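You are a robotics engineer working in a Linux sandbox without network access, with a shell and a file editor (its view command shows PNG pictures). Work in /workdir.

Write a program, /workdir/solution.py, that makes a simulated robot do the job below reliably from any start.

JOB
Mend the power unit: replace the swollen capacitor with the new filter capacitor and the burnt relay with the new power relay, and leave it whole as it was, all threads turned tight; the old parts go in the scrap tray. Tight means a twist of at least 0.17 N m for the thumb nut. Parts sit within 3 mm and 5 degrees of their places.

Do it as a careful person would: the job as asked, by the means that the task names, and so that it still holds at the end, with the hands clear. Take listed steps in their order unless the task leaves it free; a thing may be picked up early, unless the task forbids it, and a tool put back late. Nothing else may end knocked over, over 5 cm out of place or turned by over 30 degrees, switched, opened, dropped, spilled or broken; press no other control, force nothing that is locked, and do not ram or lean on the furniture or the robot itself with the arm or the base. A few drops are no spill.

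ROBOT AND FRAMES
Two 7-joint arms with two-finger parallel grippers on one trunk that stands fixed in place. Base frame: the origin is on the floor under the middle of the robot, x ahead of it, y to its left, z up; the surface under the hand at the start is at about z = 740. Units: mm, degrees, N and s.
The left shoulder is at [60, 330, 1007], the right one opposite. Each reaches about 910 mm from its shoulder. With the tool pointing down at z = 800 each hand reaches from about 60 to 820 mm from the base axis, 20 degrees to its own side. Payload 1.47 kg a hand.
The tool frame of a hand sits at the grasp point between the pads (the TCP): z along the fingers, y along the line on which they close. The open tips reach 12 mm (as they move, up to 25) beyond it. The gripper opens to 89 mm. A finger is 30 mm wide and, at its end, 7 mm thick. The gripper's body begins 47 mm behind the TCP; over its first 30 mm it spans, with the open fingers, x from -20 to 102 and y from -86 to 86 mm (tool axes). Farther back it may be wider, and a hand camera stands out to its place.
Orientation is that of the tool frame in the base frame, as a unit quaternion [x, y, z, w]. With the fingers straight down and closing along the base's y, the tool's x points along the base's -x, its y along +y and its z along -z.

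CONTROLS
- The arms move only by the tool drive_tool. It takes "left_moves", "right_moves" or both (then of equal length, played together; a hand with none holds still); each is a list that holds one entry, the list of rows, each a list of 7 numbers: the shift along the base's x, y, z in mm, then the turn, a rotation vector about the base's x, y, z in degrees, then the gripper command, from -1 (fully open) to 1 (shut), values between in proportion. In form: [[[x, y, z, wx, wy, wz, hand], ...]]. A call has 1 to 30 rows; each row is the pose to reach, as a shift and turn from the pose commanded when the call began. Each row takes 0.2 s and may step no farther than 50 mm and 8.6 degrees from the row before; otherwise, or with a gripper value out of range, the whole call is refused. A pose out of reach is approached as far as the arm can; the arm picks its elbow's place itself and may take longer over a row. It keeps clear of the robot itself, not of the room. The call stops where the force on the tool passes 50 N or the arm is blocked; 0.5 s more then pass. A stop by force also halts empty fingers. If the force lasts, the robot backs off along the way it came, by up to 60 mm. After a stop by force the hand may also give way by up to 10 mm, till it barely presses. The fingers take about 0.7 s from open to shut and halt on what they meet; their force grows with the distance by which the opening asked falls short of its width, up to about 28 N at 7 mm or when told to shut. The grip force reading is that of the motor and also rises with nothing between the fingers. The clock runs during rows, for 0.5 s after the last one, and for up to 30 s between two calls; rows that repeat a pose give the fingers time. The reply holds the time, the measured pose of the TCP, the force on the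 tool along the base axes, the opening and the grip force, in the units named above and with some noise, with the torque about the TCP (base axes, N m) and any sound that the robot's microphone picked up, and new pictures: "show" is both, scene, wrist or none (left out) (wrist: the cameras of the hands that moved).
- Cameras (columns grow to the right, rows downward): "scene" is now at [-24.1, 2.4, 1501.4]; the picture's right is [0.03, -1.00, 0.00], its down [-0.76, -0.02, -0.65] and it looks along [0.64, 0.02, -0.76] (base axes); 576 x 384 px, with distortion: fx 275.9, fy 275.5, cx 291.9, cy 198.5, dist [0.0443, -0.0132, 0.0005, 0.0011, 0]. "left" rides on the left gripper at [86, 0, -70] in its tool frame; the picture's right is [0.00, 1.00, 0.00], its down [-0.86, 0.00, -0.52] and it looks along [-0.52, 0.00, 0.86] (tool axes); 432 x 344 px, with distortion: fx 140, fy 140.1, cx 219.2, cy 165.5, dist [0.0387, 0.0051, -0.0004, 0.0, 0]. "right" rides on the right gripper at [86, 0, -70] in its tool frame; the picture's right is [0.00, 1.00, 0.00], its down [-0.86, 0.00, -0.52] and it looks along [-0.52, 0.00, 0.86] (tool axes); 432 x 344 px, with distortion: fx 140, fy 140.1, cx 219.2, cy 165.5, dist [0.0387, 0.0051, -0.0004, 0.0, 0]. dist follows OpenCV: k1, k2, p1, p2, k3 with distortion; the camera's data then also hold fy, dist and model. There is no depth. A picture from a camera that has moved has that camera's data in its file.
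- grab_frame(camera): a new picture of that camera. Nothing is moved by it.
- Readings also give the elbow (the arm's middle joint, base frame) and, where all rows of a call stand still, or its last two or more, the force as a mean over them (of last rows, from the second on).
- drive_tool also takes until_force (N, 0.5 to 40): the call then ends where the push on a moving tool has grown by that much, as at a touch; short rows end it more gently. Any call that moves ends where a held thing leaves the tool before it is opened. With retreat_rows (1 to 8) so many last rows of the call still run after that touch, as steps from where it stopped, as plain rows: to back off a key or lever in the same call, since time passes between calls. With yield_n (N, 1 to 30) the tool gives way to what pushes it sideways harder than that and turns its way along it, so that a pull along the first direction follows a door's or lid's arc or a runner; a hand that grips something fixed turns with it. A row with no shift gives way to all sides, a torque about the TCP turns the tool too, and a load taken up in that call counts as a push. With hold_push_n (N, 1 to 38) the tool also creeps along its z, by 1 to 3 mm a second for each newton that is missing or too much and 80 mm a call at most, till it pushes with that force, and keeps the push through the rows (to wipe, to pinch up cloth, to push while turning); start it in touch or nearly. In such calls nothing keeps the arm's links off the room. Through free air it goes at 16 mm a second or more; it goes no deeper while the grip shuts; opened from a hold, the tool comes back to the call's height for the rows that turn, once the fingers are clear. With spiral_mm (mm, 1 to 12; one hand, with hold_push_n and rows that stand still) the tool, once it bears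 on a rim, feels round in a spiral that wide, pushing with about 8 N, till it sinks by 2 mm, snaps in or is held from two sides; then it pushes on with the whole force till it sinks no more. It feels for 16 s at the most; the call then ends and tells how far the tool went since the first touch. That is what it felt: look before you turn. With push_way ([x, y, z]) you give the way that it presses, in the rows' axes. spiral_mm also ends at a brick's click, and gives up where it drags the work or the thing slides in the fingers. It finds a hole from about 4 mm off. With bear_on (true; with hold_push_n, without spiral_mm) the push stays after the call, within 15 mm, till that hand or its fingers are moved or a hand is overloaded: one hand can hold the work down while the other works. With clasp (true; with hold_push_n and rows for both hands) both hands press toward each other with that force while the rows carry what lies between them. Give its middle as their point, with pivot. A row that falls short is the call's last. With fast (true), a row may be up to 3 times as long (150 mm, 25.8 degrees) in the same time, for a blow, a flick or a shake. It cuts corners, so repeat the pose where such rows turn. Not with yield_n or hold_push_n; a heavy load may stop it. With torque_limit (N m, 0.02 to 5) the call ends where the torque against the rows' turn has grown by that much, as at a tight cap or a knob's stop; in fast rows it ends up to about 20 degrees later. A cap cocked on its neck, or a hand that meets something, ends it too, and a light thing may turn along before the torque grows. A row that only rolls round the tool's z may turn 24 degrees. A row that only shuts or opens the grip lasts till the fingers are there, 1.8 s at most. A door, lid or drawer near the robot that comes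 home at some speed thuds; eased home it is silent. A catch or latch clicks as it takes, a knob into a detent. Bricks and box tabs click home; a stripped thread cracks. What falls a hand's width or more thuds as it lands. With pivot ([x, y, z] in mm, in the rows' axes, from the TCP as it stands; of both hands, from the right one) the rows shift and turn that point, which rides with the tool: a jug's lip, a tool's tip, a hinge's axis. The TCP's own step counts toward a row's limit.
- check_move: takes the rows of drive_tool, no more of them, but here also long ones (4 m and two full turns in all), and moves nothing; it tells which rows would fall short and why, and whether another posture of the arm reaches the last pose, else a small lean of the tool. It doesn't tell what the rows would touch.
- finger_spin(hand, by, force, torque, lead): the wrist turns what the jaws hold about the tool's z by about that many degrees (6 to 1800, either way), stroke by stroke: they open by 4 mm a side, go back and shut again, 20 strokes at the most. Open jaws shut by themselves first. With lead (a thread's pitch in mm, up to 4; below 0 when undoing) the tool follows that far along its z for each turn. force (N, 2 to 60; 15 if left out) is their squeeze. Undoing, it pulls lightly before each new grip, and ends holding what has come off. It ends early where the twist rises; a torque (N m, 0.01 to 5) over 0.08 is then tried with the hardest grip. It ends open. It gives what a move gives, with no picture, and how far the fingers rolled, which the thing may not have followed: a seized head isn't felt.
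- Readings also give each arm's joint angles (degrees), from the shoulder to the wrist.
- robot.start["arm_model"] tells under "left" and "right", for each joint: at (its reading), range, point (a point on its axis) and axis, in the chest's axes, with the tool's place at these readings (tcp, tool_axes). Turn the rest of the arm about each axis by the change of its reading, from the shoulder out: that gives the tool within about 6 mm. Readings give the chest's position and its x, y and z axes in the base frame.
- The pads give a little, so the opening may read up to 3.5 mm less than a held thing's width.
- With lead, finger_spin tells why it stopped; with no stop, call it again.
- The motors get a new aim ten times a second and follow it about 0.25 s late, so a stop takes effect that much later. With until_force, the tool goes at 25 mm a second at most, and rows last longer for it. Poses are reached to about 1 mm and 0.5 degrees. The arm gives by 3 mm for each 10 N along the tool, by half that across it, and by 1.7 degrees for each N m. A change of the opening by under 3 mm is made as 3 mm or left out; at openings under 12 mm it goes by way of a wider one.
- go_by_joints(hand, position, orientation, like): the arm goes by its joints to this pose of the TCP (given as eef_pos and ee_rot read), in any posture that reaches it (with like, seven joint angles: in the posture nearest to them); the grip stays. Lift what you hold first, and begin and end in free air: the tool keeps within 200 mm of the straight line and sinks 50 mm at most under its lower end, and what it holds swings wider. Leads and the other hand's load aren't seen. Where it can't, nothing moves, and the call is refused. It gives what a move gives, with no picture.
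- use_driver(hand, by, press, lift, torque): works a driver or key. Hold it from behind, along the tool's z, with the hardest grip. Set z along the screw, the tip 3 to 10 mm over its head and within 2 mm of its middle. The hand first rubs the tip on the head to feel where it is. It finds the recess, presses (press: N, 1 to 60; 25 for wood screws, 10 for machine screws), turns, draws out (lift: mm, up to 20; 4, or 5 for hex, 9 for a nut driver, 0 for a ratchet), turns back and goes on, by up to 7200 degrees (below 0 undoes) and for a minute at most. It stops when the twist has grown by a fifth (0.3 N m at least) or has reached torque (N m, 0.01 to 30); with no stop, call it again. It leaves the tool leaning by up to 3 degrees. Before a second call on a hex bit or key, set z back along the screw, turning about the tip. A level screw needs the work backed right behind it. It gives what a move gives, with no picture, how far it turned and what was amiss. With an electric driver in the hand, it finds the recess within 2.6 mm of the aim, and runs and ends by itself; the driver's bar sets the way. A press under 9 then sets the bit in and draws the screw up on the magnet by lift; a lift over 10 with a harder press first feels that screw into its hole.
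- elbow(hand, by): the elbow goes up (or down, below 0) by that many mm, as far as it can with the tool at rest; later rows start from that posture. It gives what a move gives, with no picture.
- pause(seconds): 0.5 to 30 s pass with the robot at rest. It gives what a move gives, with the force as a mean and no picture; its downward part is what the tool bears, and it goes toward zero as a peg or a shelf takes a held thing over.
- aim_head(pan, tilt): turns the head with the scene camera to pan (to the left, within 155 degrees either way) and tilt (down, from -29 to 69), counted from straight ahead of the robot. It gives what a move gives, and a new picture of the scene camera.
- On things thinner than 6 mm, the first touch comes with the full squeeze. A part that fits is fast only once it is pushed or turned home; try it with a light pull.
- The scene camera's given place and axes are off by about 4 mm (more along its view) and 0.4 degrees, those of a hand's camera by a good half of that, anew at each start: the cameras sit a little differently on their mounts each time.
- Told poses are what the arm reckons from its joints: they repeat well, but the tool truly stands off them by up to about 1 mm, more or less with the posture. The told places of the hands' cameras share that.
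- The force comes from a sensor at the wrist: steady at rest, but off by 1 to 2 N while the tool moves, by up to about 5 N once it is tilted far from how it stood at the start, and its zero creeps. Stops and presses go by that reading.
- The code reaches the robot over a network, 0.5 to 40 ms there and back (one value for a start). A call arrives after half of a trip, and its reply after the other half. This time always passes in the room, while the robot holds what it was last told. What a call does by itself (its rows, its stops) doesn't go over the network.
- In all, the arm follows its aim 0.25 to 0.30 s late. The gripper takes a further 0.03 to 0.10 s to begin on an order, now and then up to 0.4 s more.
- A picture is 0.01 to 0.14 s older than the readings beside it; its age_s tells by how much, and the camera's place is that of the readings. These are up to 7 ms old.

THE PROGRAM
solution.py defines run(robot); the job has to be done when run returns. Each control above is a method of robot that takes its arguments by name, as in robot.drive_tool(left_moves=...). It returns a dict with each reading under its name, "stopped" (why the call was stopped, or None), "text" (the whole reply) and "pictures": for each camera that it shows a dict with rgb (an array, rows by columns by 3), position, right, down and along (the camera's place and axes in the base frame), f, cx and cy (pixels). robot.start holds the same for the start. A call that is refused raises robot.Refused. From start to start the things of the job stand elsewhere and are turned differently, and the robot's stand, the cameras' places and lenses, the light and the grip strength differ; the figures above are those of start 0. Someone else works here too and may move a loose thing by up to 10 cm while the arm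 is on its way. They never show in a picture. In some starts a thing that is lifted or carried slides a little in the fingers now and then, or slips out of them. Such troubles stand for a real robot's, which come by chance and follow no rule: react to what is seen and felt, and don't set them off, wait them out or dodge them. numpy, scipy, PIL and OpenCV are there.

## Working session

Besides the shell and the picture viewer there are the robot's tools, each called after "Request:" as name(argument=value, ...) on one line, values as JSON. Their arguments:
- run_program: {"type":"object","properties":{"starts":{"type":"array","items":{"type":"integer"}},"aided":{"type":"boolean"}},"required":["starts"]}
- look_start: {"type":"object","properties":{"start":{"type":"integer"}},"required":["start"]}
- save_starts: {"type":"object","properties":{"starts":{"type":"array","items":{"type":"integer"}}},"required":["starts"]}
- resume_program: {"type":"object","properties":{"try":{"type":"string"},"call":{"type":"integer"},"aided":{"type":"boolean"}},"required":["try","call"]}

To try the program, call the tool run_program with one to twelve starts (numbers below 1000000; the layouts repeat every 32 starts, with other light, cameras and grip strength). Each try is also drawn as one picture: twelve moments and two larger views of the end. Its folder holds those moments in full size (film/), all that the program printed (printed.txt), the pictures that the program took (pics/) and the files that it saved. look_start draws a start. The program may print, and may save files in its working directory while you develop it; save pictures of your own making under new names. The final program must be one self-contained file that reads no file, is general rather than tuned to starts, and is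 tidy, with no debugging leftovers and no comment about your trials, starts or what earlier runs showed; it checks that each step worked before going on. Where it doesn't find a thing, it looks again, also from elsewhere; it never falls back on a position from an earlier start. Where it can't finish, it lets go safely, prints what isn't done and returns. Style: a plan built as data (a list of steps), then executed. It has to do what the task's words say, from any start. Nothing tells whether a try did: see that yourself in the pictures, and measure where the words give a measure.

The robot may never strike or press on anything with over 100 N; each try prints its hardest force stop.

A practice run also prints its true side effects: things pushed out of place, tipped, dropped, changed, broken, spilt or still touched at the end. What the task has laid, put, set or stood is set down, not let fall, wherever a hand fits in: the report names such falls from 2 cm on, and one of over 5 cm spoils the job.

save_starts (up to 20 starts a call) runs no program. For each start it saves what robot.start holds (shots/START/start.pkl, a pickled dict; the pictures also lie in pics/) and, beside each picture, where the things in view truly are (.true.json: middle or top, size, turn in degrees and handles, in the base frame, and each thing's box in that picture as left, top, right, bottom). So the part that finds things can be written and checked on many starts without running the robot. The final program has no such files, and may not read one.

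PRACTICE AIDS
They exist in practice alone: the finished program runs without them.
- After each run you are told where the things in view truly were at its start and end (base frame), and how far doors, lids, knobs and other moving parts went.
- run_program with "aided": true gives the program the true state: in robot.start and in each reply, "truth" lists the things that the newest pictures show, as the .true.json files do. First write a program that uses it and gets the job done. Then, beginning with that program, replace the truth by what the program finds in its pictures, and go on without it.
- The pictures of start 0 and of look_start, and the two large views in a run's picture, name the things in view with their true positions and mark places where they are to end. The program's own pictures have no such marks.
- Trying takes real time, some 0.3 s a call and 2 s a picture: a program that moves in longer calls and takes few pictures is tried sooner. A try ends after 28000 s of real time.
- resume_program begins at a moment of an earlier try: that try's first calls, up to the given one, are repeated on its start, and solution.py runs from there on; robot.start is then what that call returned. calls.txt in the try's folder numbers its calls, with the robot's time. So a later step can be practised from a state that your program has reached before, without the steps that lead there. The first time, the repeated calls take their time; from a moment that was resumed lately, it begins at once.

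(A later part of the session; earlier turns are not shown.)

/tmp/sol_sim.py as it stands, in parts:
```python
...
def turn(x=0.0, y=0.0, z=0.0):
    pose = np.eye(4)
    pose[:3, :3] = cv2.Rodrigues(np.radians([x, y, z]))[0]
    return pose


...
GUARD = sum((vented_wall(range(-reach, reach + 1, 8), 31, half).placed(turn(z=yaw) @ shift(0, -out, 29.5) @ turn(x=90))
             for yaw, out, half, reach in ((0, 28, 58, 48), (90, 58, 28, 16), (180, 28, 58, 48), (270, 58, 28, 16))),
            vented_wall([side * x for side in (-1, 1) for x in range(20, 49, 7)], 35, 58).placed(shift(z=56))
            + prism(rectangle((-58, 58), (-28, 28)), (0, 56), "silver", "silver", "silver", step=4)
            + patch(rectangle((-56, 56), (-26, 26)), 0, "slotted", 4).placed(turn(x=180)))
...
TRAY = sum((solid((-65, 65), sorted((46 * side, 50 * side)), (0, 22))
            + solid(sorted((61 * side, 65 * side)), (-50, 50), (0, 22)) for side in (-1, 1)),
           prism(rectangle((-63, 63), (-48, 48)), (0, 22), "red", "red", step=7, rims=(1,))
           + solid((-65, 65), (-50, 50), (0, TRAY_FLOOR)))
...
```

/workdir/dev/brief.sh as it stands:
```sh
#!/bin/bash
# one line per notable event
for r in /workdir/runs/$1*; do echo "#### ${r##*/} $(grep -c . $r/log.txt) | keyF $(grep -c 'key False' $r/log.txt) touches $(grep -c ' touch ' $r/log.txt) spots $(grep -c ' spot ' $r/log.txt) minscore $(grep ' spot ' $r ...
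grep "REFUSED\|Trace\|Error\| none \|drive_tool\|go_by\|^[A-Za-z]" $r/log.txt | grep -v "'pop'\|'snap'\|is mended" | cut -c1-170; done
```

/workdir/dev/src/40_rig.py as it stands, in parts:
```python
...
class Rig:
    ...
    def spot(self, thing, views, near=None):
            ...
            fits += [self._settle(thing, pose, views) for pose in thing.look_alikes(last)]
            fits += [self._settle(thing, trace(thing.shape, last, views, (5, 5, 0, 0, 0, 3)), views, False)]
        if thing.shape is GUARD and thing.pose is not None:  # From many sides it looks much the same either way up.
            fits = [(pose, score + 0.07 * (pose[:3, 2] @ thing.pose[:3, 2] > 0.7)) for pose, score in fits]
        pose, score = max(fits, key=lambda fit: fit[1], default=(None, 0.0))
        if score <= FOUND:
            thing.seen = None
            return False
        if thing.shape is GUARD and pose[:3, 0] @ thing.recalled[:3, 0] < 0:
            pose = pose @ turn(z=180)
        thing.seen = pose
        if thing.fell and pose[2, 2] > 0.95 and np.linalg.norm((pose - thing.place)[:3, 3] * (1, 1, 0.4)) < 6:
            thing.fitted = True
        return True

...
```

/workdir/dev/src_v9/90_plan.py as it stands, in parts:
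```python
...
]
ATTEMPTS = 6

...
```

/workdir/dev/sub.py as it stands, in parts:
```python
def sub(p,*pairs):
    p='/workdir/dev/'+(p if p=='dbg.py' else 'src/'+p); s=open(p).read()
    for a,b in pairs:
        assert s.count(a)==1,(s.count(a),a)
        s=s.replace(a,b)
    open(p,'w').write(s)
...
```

View /workdir/v/m.png

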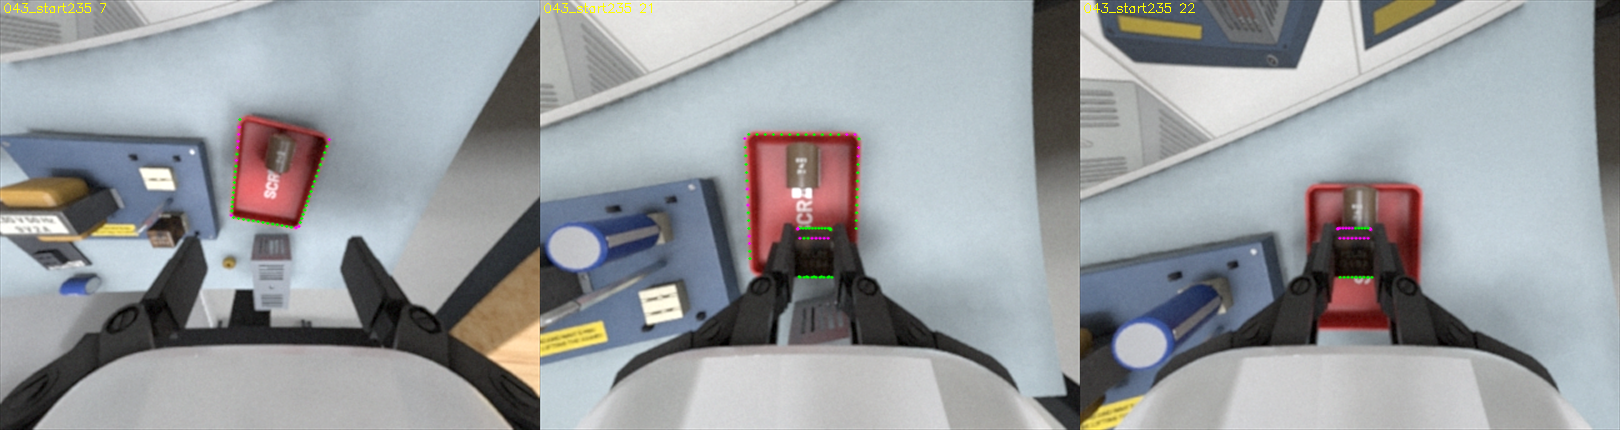

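```bash
cd /workdir/dev; cat > /tmp/e.py <<'E'
from sub import *
sub('40_rig.py',('''        if thing.shape is GUARD and pose[:3, 0] @ thing.recalled[:3, 0] < 0:
            pose = pose @ turn(z=180)
''','''        if thing.shape in (GUARD, TRAY) and thing.recalled is not None and pose[:3, 0] @ thing.recalled[:3, 0] < 0:
            pose = pose @ turn(z=180)  # Both its ends look alike.
'''))
sub('90_plan.py',('ATTEMPTS = 6','ATTEMPTS = 10'))
E
PYTHONPATH=. python3 /tmp/e.py; cd ..; dev/build.sh dev/dbg.py dev/quick.py
```

```text
(no output)
```

Request:
run_program(starts=[239,240,241,243,244,247,248,249,250,251,252,254], aided=true)

```text
start 239: the program ran to its end; ended at 595 s after 372 calls; force stops 0; side effects: none; picture: runs/051_start239/film.png
truly, at the start (base frame, mm): vented guard middle [665.0, 32.0, 795.0], turned -90.0 degrees; filter capacitor middle [537.0, 242.0, 755.0], turned 115.0 degrees; power relay middle [746.0, 214.0, 755.0], turned -50.0 degrees; thumb nut middle [665.0, 32.0, 829.0], turned -90.0 degrees; burnt relay middle [634.0, 32.0, 788.0], turned -90.0 degrees; psu scrap top [675.0, -131.0, 744.0], turned -32.0 degrees; scrap tray middle [675.0, -131.0, 751.0], turned -32.0 degrees; power unit middle [665.0, 80.0, 785.0], turned -90.0 degrees; spares holder middle [752.0, 269.0, 747.0], turned -84.0 degrees; microfibre cloth middle [623.0, -512.0, 853.0], its own corners [[530.0, -415.0, 853.0], [524.0, -600.0, 853.0], [710.0, -607.0, 853.0], [716.0, -422.0, 853.0]], 100% lying open
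truly, at the end (base frame, mm): vented guard middle [663.0, 31.0, 795.0], turned -91.0 degrees; power relay middle [632.0, 31.0, 788.0], turned -91.0 degrees; thumb nut middle [663.0, 31.0, 835.0], turned 164.0 degrees; swollen capacitor middle [701.0, -145.0, 759.0], turned -121.0 degrees; burnt relay middle [665.0, -98.0, 757.0], turned 44.0 degrees; psu scrap top [676.0, -131.0, 744.0], turned -32.0 degrees; microfibre cloth middle [623.0, -512.0, 853.0], its own corners [[530.0, -415.0, 853.0], [524.0, -600.0, 853.0], [710.0, -607.0, 853.0], [716.0, -422.0, 853.0]], 100% lying open; power unit middle [664.0, 79.0, 785.0], turned -91.0 degrees; scrap tray middle [676.0, -131.0, 751.0], turned -32.0 degrees; spares holder middle [752.0, 269.0, 747.0], turned -84.0 degrees
The power unit is mended.

start 240: the program ran to its end; ended at 700 s after 352 calls; force stops 0; side effects: none; picture: runs/051_start240/film.png
truly, at the start (base frame, mm): vented guard middle [665.0, 32.0, 795.0], turned -90.0 degrees; filter capacitor middle [526.0, 148.0, 755.0], turned -153.0 degrees; power relay middle [626.0, 234.0, 756.0], turned -82.0 degrees; thumb nut middle [665.0, 32.0, 829.0], turned -90.0 degrees; burnt relay middle [634.0, 32.0, 788.0], turned -90.0 degrees; psu scrap top [577.0, -110.0, 744.0], turned 16.0 degrees; scrap tray middle [577.0, -110.0, 751.0], turned 16.0 degrees; microfibre cloth middle [623.0, -512.0, 853.0], its own corners [[530.0, -415.0, 853.0], [524.0, -600.0, 853.0], [710.0, -607.0, 853.0], [716.0, -422.0, 853.0]], 100% lying open; power unit middle [665.0, 80.0, 785.0], turned -90.0 degrees; spares holder middle [675.0, 287.0, 747.0], turned -82.0 degrees
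truly, at the end (base frame, mm): vented guard middle [541.0, 280.0, 768.0], turned -180.0 degrees; filter capacitor middle [694.0, 31.0, 791.0], turned -91.0 degrees; power relay middle [708.0, 370.0, 753.0], turned 180.0 degrees; thumb nut middle [496.0, 24.0, 746.0], turned -134.0 degrees; swollen capacitor middle [600.0, -146.0, 759.0], turned 107.0 degrees; burnt relay middle [543.0, -130.0, 763.0], turned -74.0 degrees; psu scrap top [576.0, -120.0, 744.0], turned 16.0 degrees; microfibre cloth middle [623.0, -512.0, 853.0], its own corners [[530.0, -415.0, 853.0], [524.0, -600.0, 853.0], [710.0, -607.0, 853.0], [716.0, -422.0, 853.0]], 100% lying open; scrap tray middle [576.0, -120.0, 751.0], turned 16.0 degrees; spares holder middle [683.0, 287.0, 747.0], turned -82.0 degrees; power unit middle [664.0, 79.0, 785.0], turned -91.0 degrees
plug in the power relay: the power relay's key mark can't be made out
plug in the power relay: the power relay didn't come to rest where it should
plug in the power relay: the power relay didn't come to rest where it should
plug in the power relay: the power relay didn't come to rest where it should
plug in the power relay: the power relay didn't come to rest where it should
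plug in the power relay: the power relay didn't come to rest where it should
plug in the power relay: the left arm has no free way to [ 522. -224.  788.]
plug in the power relay: the left arm has no free way to [ 522. -224.  788.]
plug in the power relay: the left arm has no free way to [ 522. -224.  788.]
plug in the power relay: the left arm has no free way to [ 522. -224.  788.]
Can't plug in the power relay: 10 attempts went wrong.
clearing the left hand: there is no free spot for the power relay
clearing the left hand: there is no free spot for the power relay
Not done: plug in the power relay; put the guard back; screw the thumb nut tight; take the hands clear

start 241: the program ran to its end; ended at 621 s after 361 calls; force stops 0; side effects: none; picture: runs/051_start241/film.png
truly, at the start (base frame, mm): vented guard middle [615.0, 82.0, 795.0], turned -90.0 degrees; filter capacitor middle [487.0, 102.0, 755.0], turned -160.0 degrees; power relay middle [737.0, 202.0, 753.0], turned -106.0 degrees; thumb nut middle [615.0, 82.0, 829.0], turned -90.0 degrees; burnt relay middle [584.0, 82.0, 788.0], turned -90.0 degrees; psu scrap top [631.0, -105.0, 744.0], turned -7.0 degrees; power unit middle [615.0, 130.0, 785.0], turned -90.0 degrees; spares holder middle [667.0, 340.0, 747.0], turned -101.0 degrees; scrap tray middle [631.0, -105.0, 751.0], turned -7.0 degrees
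truly, at the end (base frame, mm): vented guard middle [612.0, 80.0, 795.0], turned -91.0 degrees; filter capacitor middle [643.0, 80.0, 792.0], turned -91.0 degrees; power relay middle [581.0, 81.0, 788.0], turned -91.0 degrees; thumb nut middle [612.0, 80.0, 835.0], turned 168.0 degrees; swollen capacitor middle [608.0, -102.0, 759.0], turned -97.0 degrees; burnt relay middle [668.0, -109.0, 763.0], turned -96.0 degrees; psu scrap top [632.0, -105.0, 744.0], turned -7.0 degrees; microfibre cloth middle [573.0, -462.0, 853.0], its own corners [[480.0, -365.0, 853.0], [474.0, -550.0, 853.0], [660.0, -557.0, 853.0], [666.0, -372.0, 853.0]], 100% lying open; power unit middle [613.0, 128.0, 785.0], turned -91.0 degrees; scrap tray middle [632.0, -105.0, 751.0], turned -7.0 degrees; spares holder middle [667.0, 340.0, 747.0], turned -101.0 degrees
The power unit is mended.

start 243: the program ran to its end; ended at 666 s after 405 calls; force stops 0; side effects: none; picture: runs/051_start243/film.png
truly, at the start (base frame, mm): vented guard middle [615.0, 82.0, 795.0], turned -90.0 degrees; filter capacitor middle [483.0, 162.0, 755.0], turned 15.0 degrees; power relay middle [479.0, 73.0, 753.0], turned -54.0 degrees; thumb nut middle [615.0, 82.0, 829.0], turned -90.0 degrees; burnt relay middle [584.0, 82.0, 788.0], turned -90.0 degrees; psu scrap top [543.0, -73.0, 744.0], turned 30.0 degrees; scrap tray middle [543.0, -73.0, 751.0], turned 30.0 degrees; power unit middle [615.0, 130.0, 785.0], turned -90.0 degrees; microfibre cloth middle [573.0, -462.0, 853.0], its own corners [[480.0, -365.0, 853.0], [474.0, -550.0, 853.0], [660.0, -557.0, 853.0], [666.0, -372.0, 853.0]], 100% lying open; spares holder middle [673.0, 331.0, 747.0], turned -101.0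 degrees
truly, at the end (base frame, mm): vented guard middle [612.0, 80.0, 795.0], turned -91.0 degrees; power relay middle [581.0, 82.0, 788.0], turned -91.0 degrees; thumb nut middle [612.0, 81.0, 835.0], turned 163.0 degrees; swollen capacitor middle [580.0, -90.0, 759.0], turned 121.0 degrees; burnt relay middle [524.0, -100.0, 757.0], turned 126.0 degrees; psu scrap top [544.0, -74.0, 744.0], turned 30.0 degrees; microfibre cloth middle [573.0, -462.0, 853.0], its own corners [[480.0, -365.0, 853.0], [474.0, -550.0, 853.0], [660.0, -557.0, 853.0], [666.0, -372.0, 853.0]], 100% lying open; scrap tray middle [544.0, -74.0, 751.0], turned 30.0 degrees; power unit middle [613.0, 129.0, 785.0], turned -91.0 degrees; spares holder middle [673.0, 331.0, 747.0], turned -101.0 degrees
The power unit is mended.

start 244: the program ran to its end; ended at 590 s after 369 calls; force stops 0; side effects: none; picture: runs/051_start244/film.png
truly, at the start (base frame, mm): vented guard middle [615.0, 82.0, 795.0], turned -90.0 degrees; filter capacitor middle [498.0, 284.0, 755.0], turned -60.0 degrees; power relay middle [656.0, 314.0, 753.0], turned -39.0 degrees; thumb nut middle [615.0, 82.0, 829.0], turned -90.0 degrees; burnt relay middle [584.0, 82.0, 788.0], turned -90.0 degrees; psu scrap top [574.0, -127.0, 744.0], turned 7.0 degrees; spares holder middle [527.0, 345.0, 747.0], turned -108.0 degrees; power unit middle [615.0, 130.0, 785.0], turned -90.0 degrees; scrap tray middle [574.0, -127.0, 751.0], turned 7.0 degrees
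truly, at the end (base frame, mm): vented guard middle [614.0, 81.0, 795.0], turned -91.0 degrees; power relay middle [582.0, 82.0, 788.0], turned -91.0 degrees; thumb nut middle [613.0, 81.0, 835.0], turned 167.0 degrees; swollen capacitor middle [600.0, -124.0, 759.0], turned -83.0 degrees; burnt relay middle [541.0, -130.0, 763.0], turned -83.0 degrees; psu scrap top [575.0, -126.0, 744.0], turned 7.0 degrees; spares holder middle [534.0, 335.0, 747.0], turned -108.0 degrees; microfibre cloth middle [573.0, -462.0, 853.0], its own corners [[480.0, -365.0, 853.0], [474.0, -550.0, 853.0], [660.0, -557.0, 853.0], [666.0, -372.0, 853.0]], 100% lying open; scrap tray middle [575.0, -126.0, 751.0], turned 7.0 degrees; power unit middle [614.0, 129.0, 785.0], turned -91.0 degrees
The power unit is mended.

start 247: the program ran to its end; ended at 621 s after 373 calls; force stops 0; side effects: none; picture: runs/051_start247/film.png
truly, at the start (base frame, mm): vented guard middle [615.0, 82.0, 795.0], turned -90.0 degrees; filter capacitor middle [561.0, 395.0, 755.0], turned 117.0 degrees; power relay middle [594.0, 270.0, 753.0], turned -5.0 degrees; thumb nut middle [615.0, 82.0, 829.0], turned -90.0 degrees; burnt relay middle [584.0, 82.0, 788.0], turned -90.0 degrees; psu scrap top [664.0, -127.0, 744.0], turned -18.0 degrees; scrap tray middle [664.0, -127.0, 751.0], turned -18.0 degrees; power unit middle [615.0, 130.0, 785.0], turned -90.0 degrees; microfibre cloth middle [573.0, -462.0, 853.0], its own corners [[480.0, -365.0, 853.0], [474.0, -550.0, 853.0], [660.0, -557.0, 853.0], [666.0, -372.0, 853.0]], 100% lying open; spares holder middle [671.0, 367.0, 747.0], turned -97.0 degrees
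truly, at the end (base frame, mm): vented guard middle [613.0, 80.0, 795.0], turned -91.0 degrees; power relay middle [582.0, 81.0, 788.0], turned -91.0 degrees; thumb nut middle [613.0, 81.0, 835.0], turned 165.0 degrees; swollen capacitor middle [639.0, -117.0, 759.0], turned -108.0 degrees; burnt relay middle [691.0, -134.0, 763.0], turned -109.0 degrees; psu scrap top [664.0, -126.0, 744.0], turned -18.0 degrees; microfibre cloth middle [573.0, -462.0, 853.0], its own corners [[480.0, -365.0, 853.0], [474.0, -550.0, 853.0], [660.0, -557.0, 853.0], [666.0, -372.0, 853.0]], 100% lying open; power unit middle [613.0, 129.0, 785.0], turned -91.0 degrees; spares holder middle [671.0, 367.0, 747.0], turned -97.0 degrees; scrap tray middle [664.0, -126.0, 751.0], turned -18.0 degrees
truly, parts that move: socket clamp turns from 0 (shut) to 105 (open) degrees: -0 at the start, -0 to -0 on the way, -0 at the end
The power unit is mended.

start 248: the program ran to its end; ended at 646 s after 371 calls; force stops 0; side effects: none; picture: runs/051_start248/film.png
truly, at the start (base frame, mm): vented guard middle [665.0, 32.0, 795.0], turned -90.0 degrees; filter capacitor middle [696.0, 203.0, 755.0], turned 112.0 degrees; power relay middle [502.0, 147.0, 753.0], turned -106.0 degrees; thumb nut middle [665.0, 32.0, 829.0], turned -90.0 degrees; burnt relay middle [634.0, 32.0, 788.0], turned -90.0 degrees; psu scrap top [649.0, -137.0, 744.0], turned -13.0 degrees; scrap tray middle [649.0, -137.0, 751.0], turned -13.0 degrees; power unit middle [665.0, 80.0, 785.0], turned -90.0 degrees; spares holder middle [644.0, 312.0, 747.0], turned -118.0 degrees
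truly, at the end (base frame, mm): vented guard middle [661.0, 29.0, 795.0], turned -92.0 degrees; power relay middle [630.0, 30.0, 788.0], turned -92.0 degrees; thumb nut middle [661.0, 30.0, 835.0], turned 163.0 degrees; swollen capacitor middle [676.0, -143.0, 759.0], turned -102.0 degrees; burnt relay middle [616.0, -128.0, 763.0], turned -102.0 degrees; psu scrap top [650.0, -137.0, 744.0], turned -13.0 degrees; microfibre cloth middle [623.0, -512.0, 853.0], its own corners [[530.0, -415.0, 853.0], [524.0, -600.0, 853.0], [710.0, -607.0, 853.0], [716.0, -422.0, 853.0]], 100% lying open; spares holder middle [644.0, 312.0, 747.0], turned -118.0 degrees; scrap tray middle [650.0, -137.0, 751.0], turned -13.0 degrees; power unit middle [662.0, 78.0, 785.0], turned -92.0 degrees
The power unit is mended.

start 249: the program ran to its end; ended at 703 s after 407 calls; force stops 0; side effects: none; picture: runs/051_start249/film.png
truly, at the start (base frame, mm): vented guard middle [665.0, 32.0, 795.0], turned -90.0 degrees; filter capacitor middle [546.0, 287.0, 755.0], turned -155.0 degrees; power relay middle [818.0, 235.0, 753.0], turned 27.0 degrees; thumb nut middle [665.0, 32.0, 829.0], turned -90.0 degrees; burnt relay middle [634.0, 32.0, 788.0], turned -90.0 degrees; psu scrap top [643.0, -137.0, 744.0], turned -36.0 degrees; spares holder middle [655.0, 275.0, 747.0], turned -90.0 degrees; power unit middle [665.0, 80.0, 785.0], turned -90.0 degrees; scrap tray middle [643.0, -137.0, 751.0], turned -36.0 degrees
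truly, at the end (base frame, mm): vented guard middle [664.0, 31.0, 795.0], turned -91.0 degrees; power relay middle [632.0, 32.0, 788.0], turned -91.0 degrees; thumb nut middle [663.0, 31.0, 835.0], turned 77.0 degrees; swollen capacitor middle [665.0, -153.0, 759.0], turned -126.0 degrees; burnt relay middle [614.0, -114.0, 763.0], turned -126.0 degrees; psu scrap top [644.0, -137.0, 744.0], turned -36.0 degrees; microfibre cloth middle [623.0, -512.0, 853.0], its own corners [[530.0, -415.0, 853.0], [524.0, -600.0, 853.0], [710.0, -607.0, 853.0], [716.0, -422.0, 853.0]], 100% lying open; spares holder middle [655.0, 275.0, 747.0], turned -90.0 degrees; scrap tray middle [644.0, -137.0, 751.0], turned -36.0 degrees; power unit middle [664.0, 79.0, 785.0], turned -91.0 degrees
plug in the power relay: the left hand missed the power relay
The power unit is mended.

start 250: the program ran to its end; ended at 614 s after 384 calls; force stops 0; side effects: none; picture: runs/051_start250/film.png
truly, at the start (base frame, mm): vented guard middle [615.0, 82.0, 795.0], turned -90.0 degrees; filter capacitor middle [650.0, 255.0, 755.0], turned 119.0 degrees; power relay middle [796.0, 308.0, 753.0], turned 149.0 degrees; thumb nut middle [615.0, 82.0, 829.0], turned -90.0 degrees; burnt relay middle [584.0, 82.0, 788.0], turned -90.0 degrees; psu scrap top [643.0, -83.0, 744.0], turned 12.0 degrees; spares holder middle [559.0, 345.0, 747.0], turned -82.0 degrees; scrap tray middle [643.0, -83.0, 751.0], turned 12.0 degrees; power unit middle [615.0, 130.0, 785.0], turned -90.0 degrees; microfibre cloth middle [573.0, -462.0, 853.0], its own corners [[480.0, -365.0, 853.0], [474.0, -550.0, 853.0], [660.0, -557.0, 853.0], [666.0, -372.0, 853.0]], 100% lying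 open
truly, at the end (base frame, mm): vented guard middle [613.0, 80.0, 795.0], turned -91.0 degrees; power relay middle [582.0, 81.0, 788.0], turned -91.0 degrees; thumb nut middle [613.0, 81.0, 835.0], turned 75.0 degrees; swollen capacitor middle [665.0, -76.0, 759.0], turned -77.0 degrees; burnt relay middle [613.0, -106.0, 763.0], turned -77.0 degrees; psu scrap top [644.0, -82.0, 744.0], turned 12.0 degrees; spares holder middle [559.0, 345.0, 747.0], turned -82.0 degrees; microfibre cloth middle [573.0, -462.0, 853.0], its own corners [[480.0, -365.0, 853.0], [474.0, -550.0, 853.0], [660.0, -557.0, 853.0], [666.0, -372.0, 853.0]], 100% lying open; power unit middle [614.0, 129.0, 785.0], turned -91.0 degrees; scrap tray middle [644.0, -82.0, 751.0], turned 12.0 degrees
truly, parts that move: socket clamp turns from 0 (shut) to 105 (open) degrees: -0 at the start, -0 to -0 on the way, -0 at the end
The power unit is mended.

start 251: the program ran to its end; ended at 694 s after 416 calls; force stops 0; side effects: none; picture: runs/051_start251/film.png
truly, at the start (base frame, mm): vented guard middle [615.0, 32.0, 795.0], turned -90.0 degrees; filter capacitor middle [731.0, 74.0, 755.0], turned -150.0 degrees; power relay middle [600.0, 275.0, 758.0], turned -56.0 degrees; thumb nut middle [615.0, 32.0, 829.0], turned -90.0 degrees; burnt relay middle [584.0, 32.0, 788.0], turned -90.0 degrees; psu scrap top [538.0, -91.0, 744.0], turned 2.0 degrees; scrap tray middle [538.0, -91.0, 751.0], turned 2.0 degrees; power unit middle [615.0, 80.0, 785.0], turned -90.0 degrees; spares holder middle [585.0, 304.0, 747.0], turned -86.0 degrees
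truly, at the end (base frame, mm): vented guard middle [612.0, 30.0, 795.0], turned -91.0 degrees; power relay middle [582.0, 31.0, 788.0], turned -91.0 degrees; thumb nut middle [612.0, 31.0, 835.0], turned 166.0 degrees; swollen capacitor middle [588.0, -93.0, 759.0], turned -88.0 degrees; burnt relay middle [511.0, -91.0, 763.0], turned -88.0 degrees; psu scrap top [548.0, -91.0, 744.0], turned 2.0 degrees; microfibre cloth middle [573.0, -512.0, 853.0], its own corners [[480.0, -415.0, 853.0], [474.0, -600.0, 853.0], [660.0, -607.0, 853.0], [666.0, -422.0, 853.0]], 100% lying open; spares holder middle [585.0, 304.0, 747.0], turned -86.0 degrees; scrap tray middle [548.0, -91.0, 751.0], turned 2.0 degrees; power unit middle [613.0, 79.0, 785.0], turned -91.0 degrees
plug in the power relay: the power relay slipped out of the left hand
The power unit is mended.

start 252: the program ran to its end; ended at 613 s after 362 calls; force stops 0; side effects: none; picture: runs/051_start252/film.png
truly, at the start (base frame, mm): vented guard middle [615.0, 32.0, 795.0], turned -90.0 degrees; filter capacitor middle [511.0, 167.0, 755.0], turned 163.0 degrees; power relay middle [504.0, 234.0, 753.0], turned 5.0 degrees; thumb nut middle [615.0, 32.0, 829.0], turned -90.0 degrees; burnt relay middle [584.0, 32.0, 788.0], turned -90.0 degrees; psu scrap top [589.0, -103.0, 744.0], turned -17.0 degrees; power unit middle [615.0, 80.0, 785.0], turned -90.0 degrees; spares holder middle [639.0, 296.0, 747.0], turned -96.0 degrees; scrap tray middle [589.0, -103.0, 751.0], turned -17.0 degrees
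truly, at the end (base frame, mm): vented guard middle [615.0, 31.0, 795.0], turned -90.0 degrees; power relay middle [584.0, 32.0, 789.0], turned -90.0 degrees; thumb nut middle [614.0, 31.0, 835.0], turned 167.0 degrees; swollen capacitor middle [619.0, -109.0, 759.0], turned -101.0 degrees; burnt relay middle [560.0, -113.0, 763.0], turned -106.0 degrees; psu scrap top [589.0, -103.0, 744.0], turned -17.0 degrees; microfibre cloth middle [573.0, -512.0, 853.0], its own corners [[480.0, -415.0, 853.0], [474.0, -600.0, 853.0], [660.0, -607.0, 853.0], [666.0, -422.0, 853.0]], 100% lying open; spares holder middle [639.0, 296.0, 747.0], turned -96.0 degrees; scrap tray middle [589.0, -103.0, 751.0], turned -17.0 degrees; power unit middle [615.0, 79.0, 785.0], turned -90.0 degrees
take the guard off: the guard didn't come to rest where it should
The power unit is mended.

start 254: the program ran to its end; ended at 623 s after 367 calls; force stops 0; side effects: none; picture: runs/051_start254/film.png
truly, at the start (base frame, mm): vented guard middle [665.0, 32.0, 795.0], turned -90.0 degrees; filter capacitor middle [549.0, 178.0, 755.0], turned 14.0 degrees; power relay middle [783.0, 205.0, 753.0], turned 54.0 degrees; thumb nut middle [665.0, 32.0, 829.0], turned -90.0 degrees; psu scrap top [657.0, -138.0, 744.0], turned -21.0 degrees; spares holder middle [596.0, 262.0, 747.0], turned -96.0 degrees; power unit middle [665.0, 80.0, 785.0], turned -90.0 degrees; scrap tray middle [657.0, -138.0, 751.0], turned -21.0 degrees
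truly, at the end (base frame, mm): vented guard middle [663.0, 31.0, 795.0], turned -91.0 degrees; filter capacitor middle [694.0, 31.0, 791.0], turned -91.0 degrees; power relay middle [632.0, 32.0, 788.0], turned -91.0 degrees; thumb nut middle [663.0, 31.0, 835.0], turned 73.0 degrees; swollen capacitor middle [682.0, -146.0, 759.0], turned -111.0 degrees; burnt relay middle [623.0, -124.0, 763.0], turned -111.0 degrees; psu scrap top [658.0, -138.0, 744.0], turned -21.0 degrees; spares holder middle [596.0, 262.0, 747.0], turned -96.0 degrees; microfibre cloth middle [623.0, -512.0, 853.0], its own corners [[530.0, -415.0, 853.0], [524.0, -600.0, 853.0], [710.0, -607.0, 853.0], [716.0, -422.0, 853.0]], 100% lying open; scrap tray middle [658.0, -138.0, 751.0], turned -21.0 degrees; power unit middle [664.0, 79.0, 785.0], turned -91.0 degrees
The power unit is mended.
```

```bash
cd /workdir; ls; wc -l dev/src/*.py; dev/brief.sh 051 | head -80
```

```text
dev
pics
runs
shots
solution.py
start0
v
   119 dev/src/10_base.py
   120 dev/src/20_chain.py
   115 dev/src/22_shapes.py
   304 dev/src/25_view.py
   276 dev/src/27_things.py
   340 dev/src/30_arm.py
   265 dev/src/40_rig.py
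   424 dev/src/50_skills.py
   173 dev/src/90_plan.py
  2136 total
#### 051_start239 160 | keyF 1 touches 6 spots 28 minscore 0.75 0.85  | left:use left:use left:use left:use 
[9 12s] v2 spot power unit none [0.75] 0.2s
#### 051_start240 148 | keyF 8 touches 1 spots 21 minscore clearing the left hand: there is no free spot for the power relay clearing the left hand: there is no free spot for the power relay  | left:use left:use 
plug in the power relay: the power relay's key mark can't be made out
plug in the power relay: the power relay didn't come to rest where it should
plug in the power relay: the power relay didn't come to rest where it should
plug in the power relay: the power relay didn't come to rest where it should
plug in the power relay: the power relay didn't come to rest where it should
plug in the power relay: the power relay didn't come to rest where it should
plug in the power relay: the left arm has no free way to [ 522. -224.  788.]
plug in the power relay: the left arm has no free way to [ 522. -224.  788.]
plug in the power relay: the left arm has no free way to [ 522. -224.  788.]
plug in the power relay: the left arm has no free way to [ 522. -224.  788.]
Can't plug in the power relay: 10 attempts went wrong.
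clearing the left hand: there is no free spot for the power relay
clearing the left hand: there is no free spot for the power relay
Not done: plug in the power relay; put the guard back; screw the thumb nut tight; take the hands clear
#### 051_start241 156 | keyF 1 touches 6 spots 26 minscore 0.9 0.92  | left:use left:use left:use left:use 
#### 051_start243 167 | keyF 1 touches 6 spots 29 minscore 0.89 0.92  | left:move left:use left:use left:use left:use 
#### 051_start244 154 | keyF 1 touches 6 spots 25 minscore 0.87 0.89  | left:use left:use left:use left:use 
#### 051_start247 160 | keyF 3 touches 6 spots 26 minscore 0.85 0.86  | left:use left:use left:use left:use 
#### 051_start248 161 | keyF 2 touches 7 spots 28 minscore 0.61 0.83  | left:use left:use left:use left:use 
[9 12s] v2 spot filter capacitor none [0.61, 0.6, 0.57] 1.4s
#### 051_start249 174 | keyF 3 touches 6 spots 29 minscore 0.95 1.09  | left:use left:move left:use left:use left:use 
plug in the power relay: the left hand missed the power relay
#### 051_start250 163 | keyF 5 touches 6 spots 26 minscore 0.63 0.96  | left:use left:use left:use left:use 
[10 13s] v2 spot filter capacitor none [0.63, 0.58, 0.58] 1.3s
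#### 051_start251 181 | keyF 7 touches 6 spots 31 minscore 0.83 0.89  | left:use left:use left:use left:use 
[257 446s] drive_tool {} stopped in row 3 (left hand): the held thing left the tool; the commanded pose is now the measured one z 797.2 w 0.0
plug in the power relay: the power relay slipped out of the left hand
#### 051_start252 156 | keyF 1 touches 6 spots 25 minscore 0.95 1.13  | left:use left:use left:use left:use 
take the guard off: the guard didn't come to rest where it should
#### 051_start254 161 | keyF 1 touches 6 spots 29 minscore 0.79 0.83  | left:use left:use left:use left:use 
```

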